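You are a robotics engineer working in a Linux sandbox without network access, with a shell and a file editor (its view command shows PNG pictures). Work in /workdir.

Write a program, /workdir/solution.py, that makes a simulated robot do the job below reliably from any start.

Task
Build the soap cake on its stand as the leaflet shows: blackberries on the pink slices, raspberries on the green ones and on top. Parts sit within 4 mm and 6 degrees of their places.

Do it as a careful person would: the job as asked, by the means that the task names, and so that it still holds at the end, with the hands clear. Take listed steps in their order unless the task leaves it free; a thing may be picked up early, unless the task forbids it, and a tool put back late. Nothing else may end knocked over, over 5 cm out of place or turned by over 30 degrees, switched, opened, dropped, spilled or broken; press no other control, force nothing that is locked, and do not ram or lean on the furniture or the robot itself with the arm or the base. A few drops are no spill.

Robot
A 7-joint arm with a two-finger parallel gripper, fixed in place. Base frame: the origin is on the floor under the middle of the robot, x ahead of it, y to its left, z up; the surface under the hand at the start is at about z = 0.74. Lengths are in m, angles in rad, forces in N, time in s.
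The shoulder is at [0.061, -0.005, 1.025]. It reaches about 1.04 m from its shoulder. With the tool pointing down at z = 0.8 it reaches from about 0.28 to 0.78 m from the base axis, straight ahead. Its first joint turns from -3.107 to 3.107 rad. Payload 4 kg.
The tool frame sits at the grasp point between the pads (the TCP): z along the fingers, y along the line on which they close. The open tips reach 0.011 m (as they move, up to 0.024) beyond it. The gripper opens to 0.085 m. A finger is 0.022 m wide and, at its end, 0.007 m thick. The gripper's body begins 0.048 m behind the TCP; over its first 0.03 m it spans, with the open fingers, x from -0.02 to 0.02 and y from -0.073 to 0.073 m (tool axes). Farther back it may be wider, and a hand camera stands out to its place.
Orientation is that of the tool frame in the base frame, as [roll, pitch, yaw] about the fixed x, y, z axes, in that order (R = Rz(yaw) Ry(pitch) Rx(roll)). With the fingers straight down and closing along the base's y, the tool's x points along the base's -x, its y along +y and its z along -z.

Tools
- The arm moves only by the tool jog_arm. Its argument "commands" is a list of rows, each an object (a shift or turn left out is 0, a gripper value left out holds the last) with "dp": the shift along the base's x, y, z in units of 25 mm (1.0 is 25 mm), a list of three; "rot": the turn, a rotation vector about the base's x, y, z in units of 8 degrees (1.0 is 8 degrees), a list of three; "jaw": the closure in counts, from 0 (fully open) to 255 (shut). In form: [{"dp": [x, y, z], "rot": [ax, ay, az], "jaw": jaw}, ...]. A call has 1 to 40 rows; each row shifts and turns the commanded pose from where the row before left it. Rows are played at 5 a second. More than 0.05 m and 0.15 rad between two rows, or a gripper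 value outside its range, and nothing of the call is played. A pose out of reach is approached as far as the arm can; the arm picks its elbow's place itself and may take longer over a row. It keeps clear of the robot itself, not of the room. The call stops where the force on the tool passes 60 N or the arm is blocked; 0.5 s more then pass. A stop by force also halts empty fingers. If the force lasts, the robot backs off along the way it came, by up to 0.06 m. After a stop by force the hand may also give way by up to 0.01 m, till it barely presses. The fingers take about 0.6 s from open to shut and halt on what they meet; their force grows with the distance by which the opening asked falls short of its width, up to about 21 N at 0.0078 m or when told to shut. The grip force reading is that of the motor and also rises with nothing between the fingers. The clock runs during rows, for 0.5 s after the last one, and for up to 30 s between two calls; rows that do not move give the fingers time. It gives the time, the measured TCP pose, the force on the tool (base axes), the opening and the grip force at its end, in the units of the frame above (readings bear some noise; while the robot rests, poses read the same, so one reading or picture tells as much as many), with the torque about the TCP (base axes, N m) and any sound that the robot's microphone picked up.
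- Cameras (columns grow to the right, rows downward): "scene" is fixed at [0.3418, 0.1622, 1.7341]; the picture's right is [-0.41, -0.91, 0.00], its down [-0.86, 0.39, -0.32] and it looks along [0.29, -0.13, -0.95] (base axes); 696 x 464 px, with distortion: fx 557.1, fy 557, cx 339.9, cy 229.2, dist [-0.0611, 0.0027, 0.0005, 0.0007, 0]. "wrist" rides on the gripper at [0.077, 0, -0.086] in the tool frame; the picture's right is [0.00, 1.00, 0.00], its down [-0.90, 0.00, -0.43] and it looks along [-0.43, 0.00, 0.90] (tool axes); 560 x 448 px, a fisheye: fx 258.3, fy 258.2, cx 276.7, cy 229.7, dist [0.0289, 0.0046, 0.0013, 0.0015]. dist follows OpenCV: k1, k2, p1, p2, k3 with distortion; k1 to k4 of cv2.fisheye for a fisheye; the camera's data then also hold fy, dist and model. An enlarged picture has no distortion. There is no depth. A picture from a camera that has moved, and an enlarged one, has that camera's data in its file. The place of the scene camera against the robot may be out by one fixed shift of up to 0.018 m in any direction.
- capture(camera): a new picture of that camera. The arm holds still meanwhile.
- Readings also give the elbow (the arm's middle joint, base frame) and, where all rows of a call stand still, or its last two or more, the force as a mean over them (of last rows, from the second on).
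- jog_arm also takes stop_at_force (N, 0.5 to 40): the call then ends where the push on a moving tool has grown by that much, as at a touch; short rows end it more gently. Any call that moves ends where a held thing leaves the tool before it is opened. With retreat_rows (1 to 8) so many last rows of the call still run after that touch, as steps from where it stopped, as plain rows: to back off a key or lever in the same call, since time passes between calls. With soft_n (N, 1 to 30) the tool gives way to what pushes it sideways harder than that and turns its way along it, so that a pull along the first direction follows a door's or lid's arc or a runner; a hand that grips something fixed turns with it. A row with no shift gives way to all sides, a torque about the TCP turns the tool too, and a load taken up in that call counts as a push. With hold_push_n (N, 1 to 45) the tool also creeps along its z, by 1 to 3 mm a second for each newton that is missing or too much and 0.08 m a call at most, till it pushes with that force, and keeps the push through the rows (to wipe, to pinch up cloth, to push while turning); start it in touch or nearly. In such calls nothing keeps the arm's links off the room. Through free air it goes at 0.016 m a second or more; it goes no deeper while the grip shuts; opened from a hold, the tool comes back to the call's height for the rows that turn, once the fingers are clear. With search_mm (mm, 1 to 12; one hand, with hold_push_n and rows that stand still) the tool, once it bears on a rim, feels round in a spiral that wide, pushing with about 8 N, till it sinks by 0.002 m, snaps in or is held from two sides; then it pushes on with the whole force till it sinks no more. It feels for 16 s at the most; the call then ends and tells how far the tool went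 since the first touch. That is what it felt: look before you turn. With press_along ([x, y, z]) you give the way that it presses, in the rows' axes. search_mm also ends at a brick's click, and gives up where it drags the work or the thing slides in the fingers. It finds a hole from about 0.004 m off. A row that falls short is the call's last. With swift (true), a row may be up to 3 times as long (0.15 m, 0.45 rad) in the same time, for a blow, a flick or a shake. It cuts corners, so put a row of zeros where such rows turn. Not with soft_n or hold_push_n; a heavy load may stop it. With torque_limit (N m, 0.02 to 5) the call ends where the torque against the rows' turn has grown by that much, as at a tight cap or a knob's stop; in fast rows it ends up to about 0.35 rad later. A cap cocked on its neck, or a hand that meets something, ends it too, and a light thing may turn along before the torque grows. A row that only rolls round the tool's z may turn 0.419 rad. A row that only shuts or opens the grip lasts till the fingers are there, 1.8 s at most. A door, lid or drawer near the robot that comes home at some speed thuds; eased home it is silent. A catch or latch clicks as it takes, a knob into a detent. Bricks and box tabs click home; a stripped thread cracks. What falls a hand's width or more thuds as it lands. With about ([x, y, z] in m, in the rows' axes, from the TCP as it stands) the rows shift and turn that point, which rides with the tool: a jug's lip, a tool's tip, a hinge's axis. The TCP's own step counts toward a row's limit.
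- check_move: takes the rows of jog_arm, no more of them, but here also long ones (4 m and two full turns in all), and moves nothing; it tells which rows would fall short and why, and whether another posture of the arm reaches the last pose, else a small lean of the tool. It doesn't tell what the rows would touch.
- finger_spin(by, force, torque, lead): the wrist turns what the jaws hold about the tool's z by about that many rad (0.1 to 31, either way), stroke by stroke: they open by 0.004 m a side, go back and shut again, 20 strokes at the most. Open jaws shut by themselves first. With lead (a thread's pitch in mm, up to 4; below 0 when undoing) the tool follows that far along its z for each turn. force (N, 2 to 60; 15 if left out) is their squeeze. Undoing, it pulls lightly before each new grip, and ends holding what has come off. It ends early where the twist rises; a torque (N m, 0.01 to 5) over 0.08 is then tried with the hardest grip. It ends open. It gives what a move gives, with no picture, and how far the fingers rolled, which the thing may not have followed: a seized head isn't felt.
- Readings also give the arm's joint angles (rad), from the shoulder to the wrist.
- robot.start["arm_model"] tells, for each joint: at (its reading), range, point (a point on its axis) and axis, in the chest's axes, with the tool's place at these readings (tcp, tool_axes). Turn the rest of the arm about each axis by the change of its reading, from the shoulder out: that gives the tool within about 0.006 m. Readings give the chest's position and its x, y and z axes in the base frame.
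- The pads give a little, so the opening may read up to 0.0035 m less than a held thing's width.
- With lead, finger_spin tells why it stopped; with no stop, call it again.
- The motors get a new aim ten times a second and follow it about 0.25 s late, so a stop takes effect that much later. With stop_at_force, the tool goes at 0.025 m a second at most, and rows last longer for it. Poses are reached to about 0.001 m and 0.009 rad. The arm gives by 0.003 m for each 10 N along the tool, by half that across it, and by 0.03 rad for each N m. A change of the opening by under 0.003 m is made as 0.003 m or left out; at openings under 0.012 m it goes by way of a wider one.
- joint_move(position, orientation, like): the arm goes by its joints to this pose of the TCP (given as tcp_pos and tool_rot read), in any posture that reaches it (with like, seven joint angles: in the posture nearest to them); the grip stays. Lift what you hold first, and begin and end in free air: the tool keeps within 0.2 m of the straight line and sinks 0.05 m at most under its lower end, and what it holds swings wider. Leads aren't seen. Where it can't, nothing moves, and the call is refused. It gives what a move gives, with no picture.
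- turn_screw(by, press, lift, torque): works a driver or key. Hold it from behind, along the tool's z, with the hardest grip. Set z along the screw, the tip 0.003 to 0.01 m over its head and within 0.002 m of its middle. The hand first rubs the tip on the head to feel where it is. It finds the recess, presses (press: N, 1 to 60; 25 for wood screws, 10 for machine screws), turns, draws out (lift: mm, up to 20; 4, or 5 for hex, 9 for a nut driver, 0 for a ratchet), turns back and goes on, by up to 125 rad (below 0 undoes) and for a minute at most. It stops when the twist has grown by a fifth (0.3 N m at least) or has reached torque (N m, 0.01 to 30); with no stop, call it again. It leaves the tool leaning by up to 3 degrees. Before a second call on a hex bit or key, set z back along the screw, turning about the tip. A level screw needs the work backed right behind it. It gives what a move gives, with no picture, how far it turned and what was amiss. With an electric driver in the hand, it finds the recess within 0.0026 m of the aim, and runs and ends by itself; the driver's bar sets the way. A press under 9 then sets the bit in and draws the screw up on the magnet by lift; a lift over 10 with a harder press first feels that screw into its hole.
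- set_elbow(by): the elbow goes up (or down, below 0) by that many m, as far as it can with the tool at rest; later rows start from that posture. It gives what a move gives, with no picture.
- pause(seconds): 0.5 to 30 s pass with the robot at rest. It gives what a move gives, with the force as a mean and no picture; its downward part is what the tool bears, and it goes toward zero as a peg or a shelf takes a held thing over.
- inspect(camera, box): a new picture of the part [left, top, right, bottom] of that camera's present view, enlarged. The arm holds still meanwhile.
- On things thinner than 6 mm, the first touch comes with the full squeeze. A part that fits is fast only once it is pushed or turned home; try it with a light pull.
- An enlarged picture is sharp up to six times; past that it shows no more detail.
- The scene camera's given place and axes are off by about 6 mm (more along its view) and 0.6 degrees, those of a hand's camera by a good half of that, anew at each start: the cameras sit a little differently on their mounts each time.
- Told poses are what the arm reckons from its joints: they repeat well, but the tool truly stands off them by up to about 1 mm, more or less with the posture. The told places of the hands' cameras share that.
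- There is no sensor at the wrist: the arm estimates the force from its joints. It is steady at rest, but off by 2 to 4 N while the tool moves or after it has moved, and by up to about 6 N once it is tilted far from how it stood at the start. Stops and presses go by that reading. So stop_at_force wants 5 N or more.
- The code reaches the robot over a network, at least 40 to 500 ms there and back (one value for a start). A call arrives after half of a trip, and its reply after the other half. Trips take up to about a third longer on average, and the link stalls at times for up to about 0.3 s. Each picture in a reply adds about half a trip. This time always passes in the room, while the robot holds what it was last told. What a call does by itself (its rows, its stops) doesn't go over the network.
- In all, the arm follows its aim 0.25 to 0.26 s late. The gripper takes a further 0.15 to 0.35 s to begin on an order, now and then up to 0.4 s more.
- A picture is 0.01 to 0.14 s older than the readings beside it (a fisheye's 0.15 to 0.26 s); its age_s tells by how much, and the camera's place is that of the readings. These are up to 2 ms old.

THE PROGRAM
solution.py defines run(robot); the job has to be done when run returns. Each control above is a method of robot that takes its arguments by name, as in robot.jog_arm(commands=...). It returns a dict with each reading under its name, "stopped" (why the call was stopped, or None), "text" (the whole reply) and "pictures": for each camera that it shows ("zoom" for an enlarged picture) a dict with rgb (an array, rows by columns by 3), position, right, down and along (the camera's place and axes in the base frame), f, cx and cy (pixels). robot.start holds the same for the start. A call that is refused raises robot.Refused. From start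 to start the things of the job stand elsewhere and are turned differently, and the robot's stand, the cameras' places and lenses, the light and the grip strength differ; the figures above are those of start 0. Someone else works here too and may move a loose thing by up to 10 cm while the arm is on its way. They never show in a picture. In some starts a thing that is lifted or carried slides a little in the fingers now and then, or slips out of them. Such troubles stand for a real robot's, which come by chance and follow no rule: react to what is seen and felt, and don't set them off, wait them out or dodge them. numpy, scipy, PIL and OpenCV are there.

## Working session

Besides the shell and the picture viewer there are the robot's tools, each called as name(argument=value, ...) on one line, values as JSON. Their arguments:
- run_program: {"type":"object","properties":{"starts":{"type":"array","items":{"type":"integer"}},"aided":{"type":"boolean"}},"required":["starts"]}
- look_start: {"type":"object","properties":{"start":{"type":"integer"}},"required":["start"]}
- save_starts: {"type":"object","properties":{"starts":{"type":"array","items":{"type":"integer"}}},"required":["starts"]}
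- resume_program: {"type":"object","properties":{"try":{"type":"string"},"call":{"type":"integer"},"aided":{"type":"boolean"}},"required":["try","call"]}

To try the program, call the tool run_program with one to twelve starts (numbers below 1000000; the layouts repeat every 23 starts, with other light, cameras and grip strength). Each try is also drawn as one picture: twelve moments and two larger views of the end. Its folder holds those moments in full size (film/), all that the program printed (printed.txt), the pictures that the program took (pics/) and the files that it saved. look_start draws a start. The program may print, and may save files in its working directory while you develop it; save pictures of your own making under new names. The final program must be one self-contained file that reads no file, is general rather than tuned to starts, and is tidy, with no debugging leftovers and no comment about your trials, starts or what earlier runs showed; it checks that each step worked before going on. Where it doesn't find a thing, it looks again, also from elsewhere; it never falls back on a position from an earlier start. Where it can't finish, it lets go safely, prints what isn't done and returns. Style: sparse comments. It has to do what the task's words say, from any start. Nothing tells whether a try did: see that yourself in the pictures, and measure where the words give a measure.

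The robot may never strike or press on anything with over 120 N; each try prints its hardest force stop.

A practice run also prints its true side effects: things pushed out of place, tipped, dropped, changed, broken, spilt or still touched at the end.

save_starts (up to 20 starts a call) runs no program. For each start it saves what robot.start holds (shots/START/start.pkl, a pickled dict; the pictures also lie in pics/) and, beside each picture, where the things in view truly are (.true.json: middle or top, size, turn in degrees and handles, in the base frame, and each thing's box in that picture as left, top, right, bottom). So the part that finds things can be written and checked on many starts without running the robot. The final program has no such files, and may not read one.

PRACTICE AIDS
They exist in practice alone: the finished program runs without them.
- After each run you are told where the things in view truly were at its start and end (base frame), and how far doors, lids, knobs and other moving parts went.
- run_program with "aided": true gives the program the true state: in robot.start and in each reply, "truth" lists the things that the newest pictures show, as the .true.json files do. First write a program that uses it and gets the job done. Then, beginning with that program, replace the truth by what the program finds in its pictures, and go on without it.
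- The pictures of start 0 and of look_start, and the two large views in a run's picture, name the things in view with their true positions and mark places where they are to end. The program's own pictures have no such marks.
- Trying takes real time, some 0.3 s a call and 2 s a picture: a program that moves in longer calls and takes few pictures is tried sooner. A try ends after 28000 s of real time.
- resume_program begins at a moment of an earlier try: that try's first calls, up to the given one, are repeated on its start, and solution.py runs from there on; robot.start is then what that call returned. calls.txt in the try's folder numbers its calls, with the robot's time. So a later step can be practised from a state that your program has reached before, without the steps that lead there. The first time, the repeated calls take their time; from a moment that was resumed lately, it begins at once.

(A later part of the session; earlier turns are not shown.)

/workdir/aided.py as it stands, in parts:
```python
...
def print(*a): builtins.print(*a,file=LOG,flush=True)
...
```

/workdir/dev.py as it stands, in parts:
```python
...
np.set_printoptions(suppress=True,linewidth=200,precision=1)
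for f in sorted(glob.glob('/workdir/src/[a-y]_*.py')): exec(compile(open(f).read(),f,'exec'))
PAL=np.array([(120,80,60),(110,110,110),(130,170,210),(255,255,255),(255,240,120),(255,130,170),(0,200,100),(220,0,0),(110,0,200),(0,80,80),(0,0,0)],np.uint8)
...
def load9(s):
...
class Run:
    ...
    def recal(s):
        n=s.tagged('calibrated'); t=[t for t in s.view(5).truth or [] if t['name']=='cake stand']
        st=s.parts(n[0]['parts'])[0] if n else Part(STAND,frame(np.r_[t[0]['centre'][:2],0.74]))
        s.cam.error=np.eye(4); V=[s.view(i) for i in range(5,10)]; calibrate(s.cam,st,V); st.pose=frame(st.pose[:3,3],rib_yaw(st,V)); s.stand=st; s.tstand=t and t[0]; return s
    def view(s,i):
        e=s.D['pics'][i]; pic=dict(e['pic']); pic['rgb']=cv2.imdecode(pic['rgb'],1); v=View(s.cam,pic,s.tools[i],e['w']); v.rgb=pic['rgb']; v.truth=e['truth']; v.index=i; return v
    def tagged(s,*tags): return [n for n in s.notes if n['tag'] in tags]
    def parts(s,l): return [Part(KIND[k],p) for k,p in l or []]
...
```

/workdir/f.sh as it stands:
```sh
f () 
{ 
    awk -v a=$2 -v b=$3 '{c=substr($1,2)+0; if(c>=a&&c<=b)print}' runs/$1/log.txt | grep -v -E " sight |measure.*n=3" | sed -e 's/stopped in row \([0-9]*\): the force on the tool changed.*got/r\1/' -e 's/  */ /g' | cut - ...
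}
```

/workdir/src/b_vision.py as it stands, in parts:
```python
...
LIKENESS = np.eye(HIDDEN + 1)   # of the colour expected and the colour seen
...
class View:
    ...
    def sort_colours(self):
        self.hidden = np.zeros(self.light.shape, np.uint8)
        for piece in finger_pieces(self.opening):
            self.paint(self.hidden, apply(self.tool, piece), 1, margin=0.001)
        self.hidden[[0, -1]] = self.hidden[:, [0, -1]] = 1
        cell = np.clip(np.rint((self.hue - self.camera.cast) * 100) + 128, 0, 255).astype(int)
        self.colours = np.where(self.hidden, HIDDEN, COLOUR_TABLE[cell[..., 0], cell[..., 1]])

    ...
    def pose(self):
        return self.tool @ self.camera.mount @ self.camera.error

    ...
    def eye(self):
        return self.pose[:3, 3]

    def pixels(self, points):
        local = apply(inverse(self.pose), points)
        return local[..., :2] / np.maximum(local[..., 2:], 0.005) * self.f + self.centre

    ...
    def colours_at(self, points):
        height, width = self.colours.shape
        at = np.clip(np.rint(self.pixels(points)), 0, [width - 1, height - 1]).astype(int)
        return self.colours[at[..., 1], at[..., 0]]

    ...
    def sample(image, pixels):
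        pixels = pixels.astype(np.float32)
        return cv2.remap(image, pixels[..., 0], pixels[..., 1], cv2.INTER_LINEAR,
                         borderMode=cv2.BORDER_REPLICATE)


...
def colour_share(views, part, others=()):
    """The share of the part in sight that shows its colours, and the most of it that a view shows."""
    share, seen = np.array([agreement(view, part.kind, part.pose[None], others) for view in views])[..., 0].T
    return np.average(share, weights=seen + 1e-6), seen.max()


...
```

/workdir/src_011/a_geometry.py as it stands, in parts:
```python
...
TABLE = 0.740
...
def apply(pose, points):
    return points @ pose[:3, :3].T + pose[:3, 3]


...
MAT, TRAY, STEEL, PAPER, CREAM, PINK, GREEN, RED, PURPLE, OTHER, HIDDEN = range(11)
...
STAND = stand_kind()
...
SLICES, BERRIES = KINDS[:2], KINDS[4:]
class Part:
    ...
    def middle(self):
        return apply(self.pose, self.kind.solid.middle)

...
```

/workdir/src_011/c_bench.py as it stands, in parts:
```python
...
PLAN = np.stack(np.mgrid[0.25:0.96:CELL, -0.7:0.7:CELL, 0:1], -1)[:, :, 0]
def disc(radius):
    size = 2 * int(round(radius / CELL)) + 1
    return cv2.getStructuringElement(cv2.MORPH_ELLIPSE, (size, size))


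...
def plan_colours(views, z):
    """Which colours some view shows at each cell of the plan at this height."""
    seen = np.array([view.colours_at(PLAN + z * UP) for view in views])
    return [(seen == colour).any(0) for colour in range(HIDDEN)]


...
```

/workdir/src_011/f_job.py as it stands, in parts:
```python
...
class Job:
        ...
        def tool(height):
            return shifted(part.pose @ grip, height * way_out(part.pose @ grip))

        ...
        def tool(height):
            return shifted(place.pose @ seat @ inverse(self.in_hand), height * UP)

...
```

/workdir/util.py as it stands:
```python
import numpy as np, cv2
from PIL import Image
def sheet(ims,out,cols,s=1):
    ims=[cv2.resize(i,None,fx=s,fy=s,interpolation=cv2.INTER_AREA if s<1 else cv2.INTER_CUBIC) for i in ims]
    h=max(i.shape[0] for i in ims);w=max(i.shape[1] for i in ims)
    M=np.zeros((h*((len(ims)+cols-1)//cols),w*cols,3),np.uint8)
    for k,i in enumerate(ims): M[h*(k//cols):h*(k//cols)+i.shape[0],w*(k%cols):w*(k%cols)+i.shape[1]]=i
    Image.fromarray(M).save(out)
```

View /workdir/tmp/a.png

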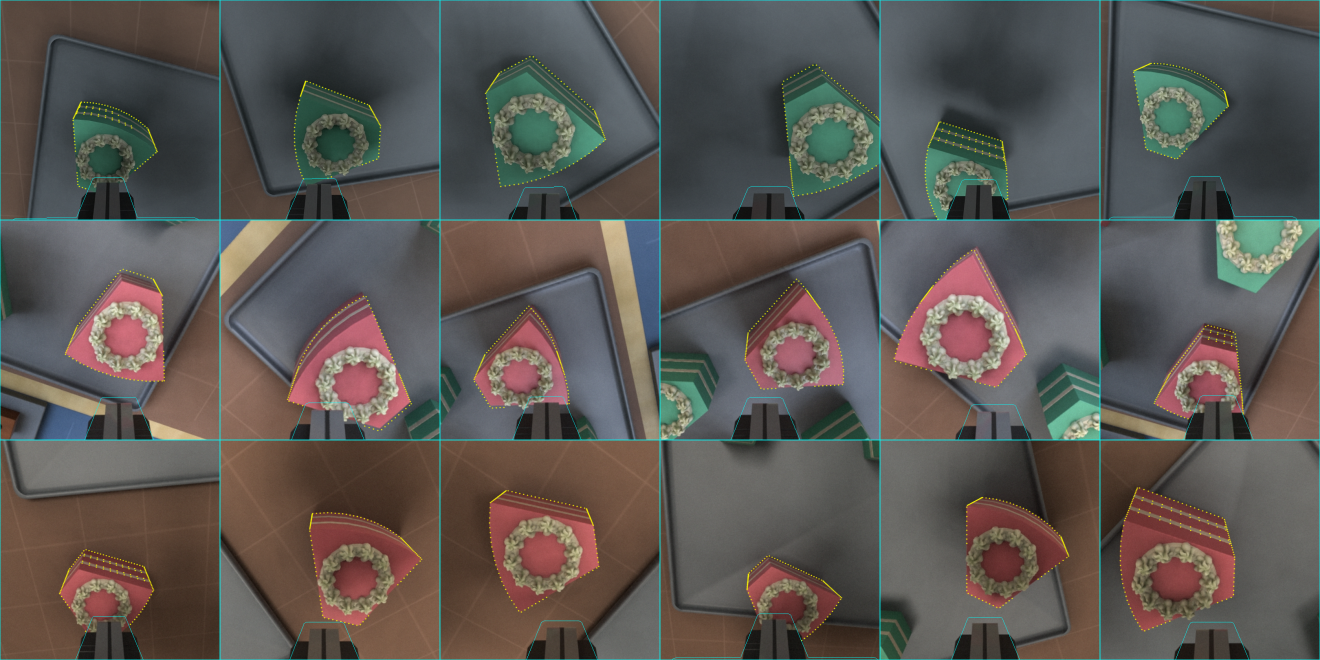

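```bash
cd /workdir && cat > t11.py <<'EOF'
from dev import *
R=Run('011_start5').recal(); ims=[]
for i in (17,18,20,22,23,24,25,26):
    v=R.view(i); ims+=[v.rgb,PAL[v.colours]]
    print(i, v.eye.round(2), v.tool[:3,2].round(2))
sheet(ims,'tmp/a.png',6,0.38)
print(R.cam.cast*100)
EOF
python t11.py; source f.sh; sed -n 7,22p runs/011_start5/log.txt | cut -c1-150
```

```text
17 [0.5 0.4 0.9] [-0.  0. -1.]
18 [0.5 0.5 0.9] [-0. -0. -1.]
20 [0.4 0.4 0.9] [-0. -0. -1.]
22 [0.5 0.3 0.9] [ 0. -0. -1.]
23 [0.5 0.4 0.9] [ 0. -0. -1.]
24 [0.5 0.4 0.9] [ 0.  0. -1.]
25 [0.5 0.4 0.9] [ 0. -0. -1.]
26 [0.6 0.2 0.9] [-0.  0. -1.]
[ 28.6 -22.8]
c36 surprise    why=the pink slice slipped out of the fingers
c45 cake v13 stand [571.9, 144.9, 766.3] edges=1.00 shift=[-0.1 0.0 -0.1]
c49 search v16 green slice [526.2, -80.8, 771.0] kind=pink slice lacks=True
c59 locate v17 pink slice [451.5, 410.8, 771.0] match=0.49 tilt=10.09
c69 locate v20 pink slice [457.2, 408.8, 771.3] match=0.83 tilt=0.25
c73 sight v23 pink slice [457.3, 409.0, 771.3] share=0.77 edges=0.98
c75 sight v24 pink slice [457.4, 408.6, 771.3] share=0.73 edges=1.00
c77 sight v25 pink slice [457.6, 408.7, 771.3] share=0.73 edges=0.99
c78 gripped    opening=0.0525 slack=[-0.4 0.0 -0.1] lean=0
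c80 held v26 pink slice [569.3, 201.6, 833.0] edges=1.00 share=0.90 free=-0.77 shift=[1.6 -0.2 1.2] pitch=0.40
c80 cake v26 stand [572.4, 144.8, 766.2] edges=1.00 shift=[0.5 -0.1 -0.1]
c85 put    short=[-0.2 0.6 3.0] entry=9.00
c87 held v27 pink slice [567.9, 200.8, 830.1] edges=1.00 share=0.91 free=-0.81 shift=[0.0 -0.0 0.0] pitch=-0.17
c87 cake v27 stand [572.3, 144.6, 766.1] edges=1.00 shift=[-0.1 -0.1 -0.0]
c93 put    short=[1.1 0.2 0.5] entry=9.00
c96 cake v28 stand [571.7, 145.3, 766.0] edges=0.93 shift=[-0.7 0.7 -0.0]
```

View /workdir/tmp/a.png

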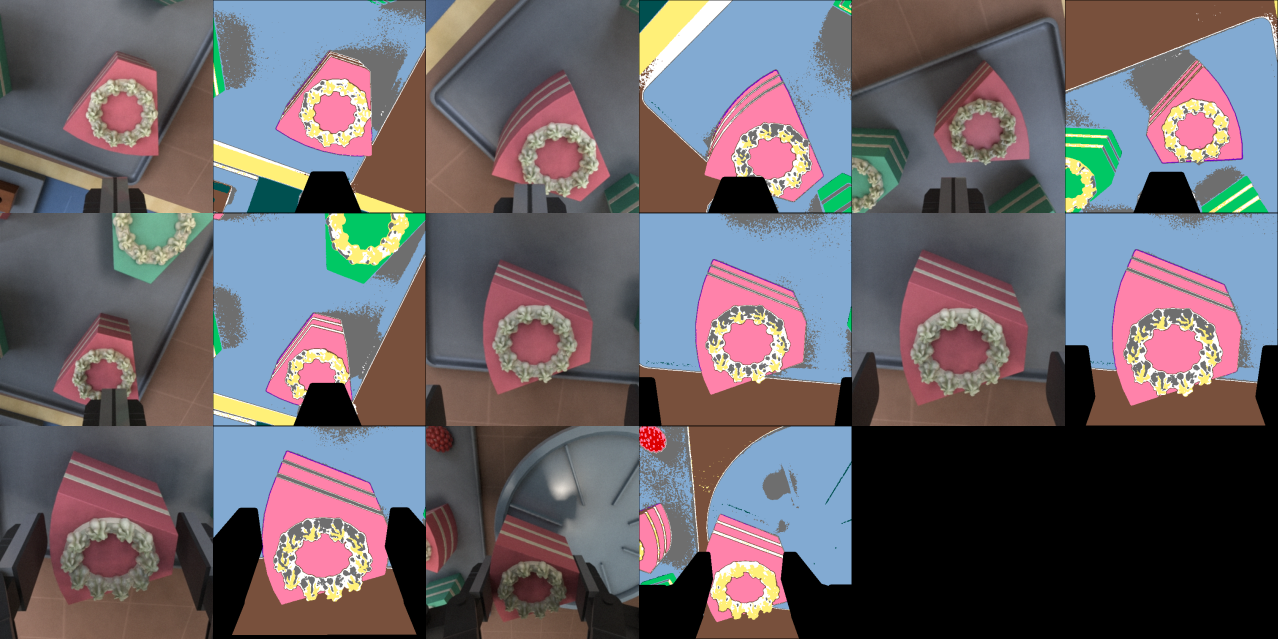

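```bash
cd /workdir && cat > t12.py <<'EOF'
from dev import *
for run in ['010_start0']+[f'011_start{i}' for i in range(1,7)]:
    try: R=Run(run).recal()
    except Exception as e: print(run,e); continue
    rows=[]
    for n in R.tagged('sight')[::2][:24]:
        p=R.parts(n['parts'])[0]
        if p.kind in BERRIES: continue
        v=R.view(n['view']); h=v.hue-v.camera.cast
        mat=h[v.colours==MAT]; m=np.median(mat,0) if len(mat)>5000 else np.array([np.nan]*2)
        sp=p.kind.spots; P=apply(p.pose,sp[sp[:,6]==CREAM,:3]); ok=v.colours_at(P)!=HIDDEN
        c=np.median(v.sample(h,v.pixels(P[ok])[None])[0],0)
        g=h[(v.colours==TRAY)|(v.colours==STEEL)]; g=np.median(g,0) if len(g)>5000 else np.array([np.nan]*2)
        rows.append(np.r_[m,g,c,n['values']['share'],n['values']['edges'],p.middle[1]]*100)
    rows=np.array(rows); print(run,'cast',R.cam.cast*100); o=np.argsort(rows[:,6])
    print(rows[o[[0,1,len(o)//2,-1]]].round())
EOF
python t12.py
```

```text
010_start0 cast [ 21.8 -17.3]
[[  2.  -1.  nan  nan -21.  -6.  92.  89.  -6.]
 [  1.  -2. -29.  16. -19.  -2.  94.  86.   2.]
 [ -0.   1. -27.  20. -23.  -2.  97.  98.  32.]
 [  0.  -1.  nan  nan -20.  -1.  98.  86.   2.]]
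011_start1 cast [ 22.7 -18.8]
[[  0.   2. -28.  22. -25.   3.  93.  98.  32.]
 [ -1.   2. -27.  19. -20.  -5.  97.  97. -29.]
 [ -1.   3. -30.  21. -24.  -3.  98.  97.  24.]
 [ -1.   2. -27.  19. -21.  -5.  98.  97. -29.]]
011_start2 cast [22.9 -8.2]
[[  0.   0.  nan  nan -22.  -4.  96.  95.   8.]
 [ -1.   4. -29.  20. -23.  -4.  96.  97.  22.]
 [  2.  -0.  nan  nan -23.  -5.  97.  96.   8.]
 [  1.   0.  nan  nan -22.  -4.  98.  97.   8.]]
011_start3 cast [ 21.7 -12. ]
[[  4.  -0.  nan  nan -17.  -9.  85.  89.  12.]
 [  2.   0.  nan  nan -17. -10.  92.  88.  20.]
 [ -1.   4. -27.  19. -20.  -6.  97.  96. -15.]
 [  1.  -2.  nan  nan -19.  -2.  99.  86.   9.]]
011_start4 cast [ 19.8 -13.5]
[[  1.  -1.  nan  nan   0.  -0.  13.   0.  -5.]
 [  2.   7.  nan  nan -22.  -3.  93.  91.   3.]
 [ -0.   1. -27.  20. -23.  -3.  97. 100.  30.]
 [ -1.   1. -29.  18. -24.  -6.  98.  96. -18.]]
011_start5 cast [ 28.6 -22.8]
[[ -2.   6. -32.  29. -30.   9.  73. 100.  41.]
 [ -3.   8. -31.  28. -30.   8.  74.  98.  42.]
 [  0.   1.  nan  nan -22.  -3.  97.  95.   4.]
 [  0.   1.  nan  nan -23.  -1.  98.  95.   4.]]
011_start6 cast [ 23.5 -20.2]
[[  4.   9.  nan  nan -25.   5.  80.  80.   3.]
 [ -2.   6. -31.  26. -29.   3.  83.  98.  31.]
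 [ -2.   2. -32.  20. -29.  -3.  94.  97. -16.]
 [ -4.   6.  nan  nan -25.  -5.  97.  97.  10.]]
```

```bash
cd /workdir && cat > ed.py <<'EOF'
def sub(path, old, new):
    path='/workdir/src/'+path+'.py'
    s=open(path).read(); assert s.count(old)==1,(path,old,s.count(old)); open(path,'w').write(s.replace(old,new))
EOF
cat t2.py; cat > t13.py <<'EOF'
from dev import *
for run in ['010_start0']+[f'011_start{i}' for i in range(1,7)]:
    R=Run(run).recal(); S={}
    for n in R.tagged('sight','held'):
        if n['values']['edges']<0.5: continue
        p=R.parts(n['parts'])[0]; v=R.view(n['view'])
        others=[q for q in R.parts(n['cake'])+R.parts(n['loose']) if np.abs(q.middle-p.middle).max()>0.006]
        S.setdefault(p.kind.name,[]).append(colour_share([v],p,others)[0])
    print(run,{k[:5]:(round(min(x),2).item(),round(np.mean(x),2).item()) for k,x in S.items()})
EOF
python t13.py > tmp/before.txt
python - <<'EOF'
from ed import sub
sub('b_vision','''        cell = np.clip(np.rint((self.hue - self.camera.cast) * 100) + 128, 0, 255).astype(int)
''','''        self.cast, hues = self.camera.cast, self.hue[::4, ::4][self.hidden[::4, ::4] == 0]
        for _ in range(3):
            mat = hues[np.linalg.norm(hues - self.cast, axis=1) < 0.12]
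            self.cast = (mat.sum(0) + 200 * self.camera.cast) / (len(mat) + 200)
        cell = np.clip(np.rint((self.hue - self.cast) * 100) + 128, 0, 255).astype(int)
''')
sub('b_vision','for lane in lanes], 0) - view.camera.cast','for lane in lanes], 0) - view.cast')
sub('b_vision','LIKENESS[PINK, MAT] = 0.25','LIKENESS[PINK, MAT] = LIKENESS[CREAM, TRAY] = 0.25')
EOF
python t13.py > tmp/after.txt; cat tmp/before.txt; echo; cat tmp/after.txt
```

```text
from dev import *
for s in range(12):
    D,cam,V,st,t=load9(s); V=V[:5]
    for v in V: v.sort_colours()
    t0=time.time(); B=Bench(st,V)
    for v in V: B.take_stock(v,0.6)
    T=list({tuple(t['centre']):t for t in D['truth']}.values()); err=[]
    for p in B.loose:
        u=min(T,key=lambda t:np.linalg.norm(np.array(t['centre'])-p.middle)); e=np.array(u['centre'])[:2]-p.pose[:2,3]
        if np.linalg.norm(e)<0.02: err.append([np.linalg.norm(e)*1000,0 if p.kind.round else abs(wrap(np.degrees(yaw_of(p.pose))-u['yaw'],360))])
    print(s,len(B.loose),[k.name for k in KINDS if B.lacks(k)],np.max(err,0),np.sort([p.match for p in B.loose])[:3],round(time.time()-t0,1),B.free_spot(st.middle))
010_start0 {'pink ': (0.92, 0.95), 'green': (0.92, 0.97), 'core': (0.96, 0.98), 'tier': (0.92, 0.93), 'black': (0.82, 0.91), 'raspb': (0.75, 0.88)}
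011_start1 {'pink ': (0.91, 0.94), 'green': (0.83, 0.91)}
011_start2 {'pink ': (0.83, 0.93), 'green': (0.88, 0.95), 'core': (0.91, 0.96), 'tier': (0.8, 0.89)}
011_start3 {'pink ': (0.86, 0.93), 'green': (0.87, 0.94), 'core': (0.94, 0.97), 'tier': (0.82, 0.91)}
011_start4 {'pink ': (0.85, 0.95), 'green': (0.93, 0.97), 'core': (0.93, 0.95), 'tier': (0.91, 0.93), 'black': (0.8, 0.93), 'raspb': (0.83, 0.9)}
011_start5 {'pink ': (0.78, 0.93), 'green': (0.79, 0.92), 'core': (0.9, 0.94), 'tier': (0.86, 0.88)}
011_start6 {'pink ': (0.81, 0.92), 'green': (0.77, 0.92), 'core': (0.76, 0.87), 'tier': (0.88, 0.92)}

010_start0 {'pink ': (0.91, 0.94), 'green': (0.92, 0.97), 'core': (0.96, 0.98), 'tier': (0.91, 0.93), 'black': (0.82, 0.91), 'raspb': (0.75, 0.89)}
011_start1 {'pink ': (0.89, 0.93), 'green': (0.83, 0.91)}
011_start2 {'pink ': (0.83, 0.93), 'green': (0.88, 0.95), 'core': (0.79, 0.93), 'tier': (0.82, 0.89)}
011_start3 {'pink ': (0.78, 0.92), 'green': (0.87, 0.94), 'core': (0.94, 0.97), 'tier': (0.92, 0.95)}
011_start4 {'pink ': (0.85, 0.95), 'green': (0.93, 0.97), 'core': (0.93, 0.95), 'tier': (0.83, 0.91), 'black': (0.8, 0.93), 'raspb': (0.84, 0.91)}
011_start5 {'pink ': (0.88, 0.94), 'green': (0.86, 0.94), 'core': (0.91, 0.95), 'tier': (0.86, 0.89)}
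011_start6 {'pink ': (0.86, 0.93), 'green': (0.87, 0.93), 'core': (0.83, 0.89), 'tier': (0.9, 0.92)}
```

```bash
cd /workdir && python - <<'EOF'
from ed import sub
sub('b_vision','''        self.cast, hues = self.camera.cast, self.hue[::4, ::4][self.hidden[::4, ::4] == 0]
        for _ in range(3):
            mat = hues[np.linalg.norm(hues - self.cast, axis=1) < 0.12]
            self.cast = (mat.sum(0) + 200 * self.camera.cast) / (len(mat) + 200)
''','''        tints = self.hue[::4, ::4][self.hidden[::4, ::4] == 0] - self.camera.cast
        mat = tints[np.linalg.norm(tints, axis=1) < 0.13]
        self.cast = self.camera.cast + 0.5 * mat.sum(0) / (len(mat) + 200)
''')
EOF
python t13.py; python t2.py
```

```text
010_start0 {'pink ': (0.92, 0.95), 'green': (0.92, 0.97), 'core': (0.96, 0.98), 'tier': (0.92, 0.93), 'black': (0.82, 0.91), 'raspb': (0.76, 0.89)}
011_start1 {'pink ': (0.91, 0.94), 'green': (0.83, 0.91)}
011_start2 {'pink ': (0.83, 0.93), 'green': (0.88, 0.95), 'core': (0.91, 0.96), 'tier': (0.8, 0.89)}
011_start3 {'pink ': (0.86, 0.93), 'green': (0.87, 0.94), 'core': (0.94, 0.97), 'tier': (0.85, 0.93)}
011_start4 {'pink ': (0.85, 0.95), 'green': (0.93, 0.97), 'core': (0.93, 0.95), 'tier': (0.9, 0.93), 'black': (0.8, 0.93), 'raspb': (0.84, 0.91)}
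011_start5 {'pink ': (0.88, 0.94), 'green': (0.86, 0.94), 'core': (0.91, 0.96), 'tier': (0.86, 0.88)}
011_start6 {'pink ': (0.85, 0.93), 'green': (0.85, 0.93), 'core': (0.81, 0.89), 'tier': (0.9, 0.93)}
0 19 [] [3.6 3.3] [0.8 0.9 0.9] 5.2 [0.4 0.3 0.7]
1 19 [] [4.4 4.3] [0.8 0.9 0.9] 4.4 [ 0.4 -0.1  0.7]
2 19 [] [3.4 2.2] [0.8 0.9 0.9] 5.8 [ 0.4 -0.1  0.7]
3 18 ['tier'] [3.5 2.5] [0.9 0.9 0.9] 3.5 [0.4 0.2 0.7]
4 19 [] [2.6 4.5] [0.9 0.9 0.9] 4.5 [0.4 0.2 0.7]
5 19 [] [2.9 2.2] [0.8 0.8 0.9] 5.8 [0.4 0.  0.7]
6 19 [] [2.8 3.8] [0.9 0.9 0.9] 3.8 [0.4 0.1 0.7]
7 19 [] [3.4 4.2] [0.9 0.9 0.9] 4.6 [0.4 0.3 0.7]
8 19 [] [2.8 3.5] [0.9 0.9 0.9] 4.3 [ 0.4 -0.   0.7]
9 19 [] [3.4 3.6] [0.8 0.9 0.9] 4.5 [ 0.4 -0.   0.7]
10 19 [] [2.9 3.2] [0.9 0.9 0.9] 4.9 [0.4 0.3 0.7]
11 19 [] [3.7 2. ] [0.9 0.9 0.9] 4.8 [ 0.4 -0.2  0.7]
```

```bash
cd /workdir && cat runs/01[01]_*/log.txt | grep " cake " | sed -e 's/.*edges=\([0-9.]*\).*/\1/' | sort -n | head -8 | tr '\n' ' '; echo; cat runs/01[01]_*/log.txt | grep " held " | sed -e 's/.* held v[0-9]* \([a-z]*\).*edges=\([0-9.]*\) share=\([0-9.]*\).*/\2 \3 \1/' | sort -n | head -5 | tr '\n' ';'; echo; cat runs/01[01]_*/log.txt | grep " sight " | sed -e 's/.* sight v[0-9]* \([a-z]*\).*share=\([0-9.]*\) edges=\([0-9.]*\).*/\3 \2 \1/' | sort -n | head -14 | tr '\n' ';'
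cat > t14.py <<'EOF'
from dev import *
def score(views,cols):
    colours = plan_colours(views, TABLE + STAND.height)
    inside, outside = np.pad(disc(0.084), 9).astype(float), disc(0.111) - np.pad(disc(0.099), 4) * 1.0
    steel = cv2.filter2D((np.any([colours[c] for c in cols],0) & ~colours[MAT]) * 1.0, -1, inside / inside.sum())
    s = steel + 0.5 * cv2.filter2D(colours[MAT] * 1.0, -1, outside / outside.sum())
    cell = np.unravel_index(s.argmax(), s.shape); p=PLAN[cell]
    return p, s.max(), s[np.linalg.norm(PLAN-p,axis=-1)>0.08].max()
for s in range(12):
    D,cam,V,st,t=load9(s); V=V[:5]
    for v in V: v.sort_colours()
    print(s,*[(round(np.linalg.norm((p-st.pose[:3,3])[:2])*1000),round(float(a),2),round(float(b),2)) for p,a,b in (score(V,[STEEL]),score(V,[STEEL,PINK,GREEN,CREAM]))])
EOF
python t14.py
```

```text
0.63 0.65 0.66 0.66 0.67 0.68 0.68 0.68 
c156   STOP jog_arm stopped in row 4: the held thing left the tool; the commanded pose is now the measured one [0.4255, 0.2516, 0.8562] [-1.4, 1.1, -0.6] [];c266   STOP jog_arm stopped in row 4: the held thing left the tool; the commanded pose is now the measured one [0.4894, -0.1606, 0.8551] [0.9, 0.4, -0.2] [];c326   STOP jog_arm stopped in row 9: the held thing left the tool; the commanded pose is now the measured one [0.6345, 0.2216, 0.8553] [1.7, 0.3, -0.1] [];c36   STOP jog_arm stopped in row 5: the held thing left the tool; the commanded pose is now the measured one [0.4764, 0.3945, 0.8559] [-0.8, 1.3, -2.2] [];c515   STOP jog_arm stopped in row 3: the held thing left the tool; the commanded pose is now the measured one [0.693, 0.3464, 0.8385] [0.3, 0.6, 0.1] [];
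0 0.13 tier;0.06849 0.09524 green;0.52 0.89 pink;0.72 0.97 pink;0.74 0.98 pink;0.76 0.94 core;0.79 0.94 tier;0.80 0.80 core;0.80 0.96 core;0.80 0.98 core;0.81 0.94 core;0.81 0.98 core;0.82 0.92 core;0.82 0.94 tier;0 (3, 1.48, 0.82) (3, 1.48, 0.88)
1 (5, 1.49, 0.82) (5, 1.49, 0.82)
2 (5, 1.5, 0.84) (5, 1.5, 0.94)
3 (2, 1.5, 0.8) (2, 1.5, 0.91)
4 (4, 1.49, 0.82) (4, 1.49, 0.85)
5 (5, 1.5, 0.85) (6, 1.5, 1.0)
6 (7, 1.5, 0.86) (7, 1.5, 0.95)
7 (5, 1.48, 0.81) (5, 1.48, 0.81)
8 (3, 1.5, 0.83) (3, 1.5, 0.86)
9 (4, 1.5, 0.85) (4, 1.5, 0.94)
10 (4, 1.5, 0.82) (4, 1.5, 0.82)
11 (5, 1.5, 0.82) (6, 1.5, 0.88)
```

```bash
cd /workdir && diff -rq src src_011; grep -n "view.cast\|self.cast" src/b_vision.py; grep -n "repeats" src/b_vision.py; cat runs/01[01]_*/log.txt | grep -E "^c[0-9]+ held " | sed -e 's/.* held v[0-9]* \([a-z]*\).*edges=\([0-9.]*\) share=\([0-9.]*\).*/\2 \3 \1/' | sort -n | head -6 | tr '\n' ';'
```

```text
Files src/b_vision.py and src_011/b_vision.py differ
37:        self.cast = np.zeros(2, np.float32)
42:        self.cast[:] = 0.24, -0.15
44:            self.cast[:] = np.median(hues[np.linalg.norm(hues - self.cast, axis=1) < radius], 0)
76:        self.cast = self.camera.cast + 0.5 * mat.sum(0) / (len(mat) + 200)
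77:        cell = np.clip(np.rint((self.hue - self.cast) * 100) + 128, 0, 255).astype(int)
248:    hue = np.mean([view.sample(view.hue, lane) for lane in lanes], 0) - view.cast
186:        repeats = np.triu(np.linalg.norm(axes - axes[:, None], axis=-1) < 0.35, 1).any(0)
187:        poses = poses[~repeats][:keep]
0.51 0.93 core;0.56 0.90 raspberry;0.60 0.95 core;0.62 0.98 blackberry;0.65 0.85 blackberry;0.65 0.97 core;
```

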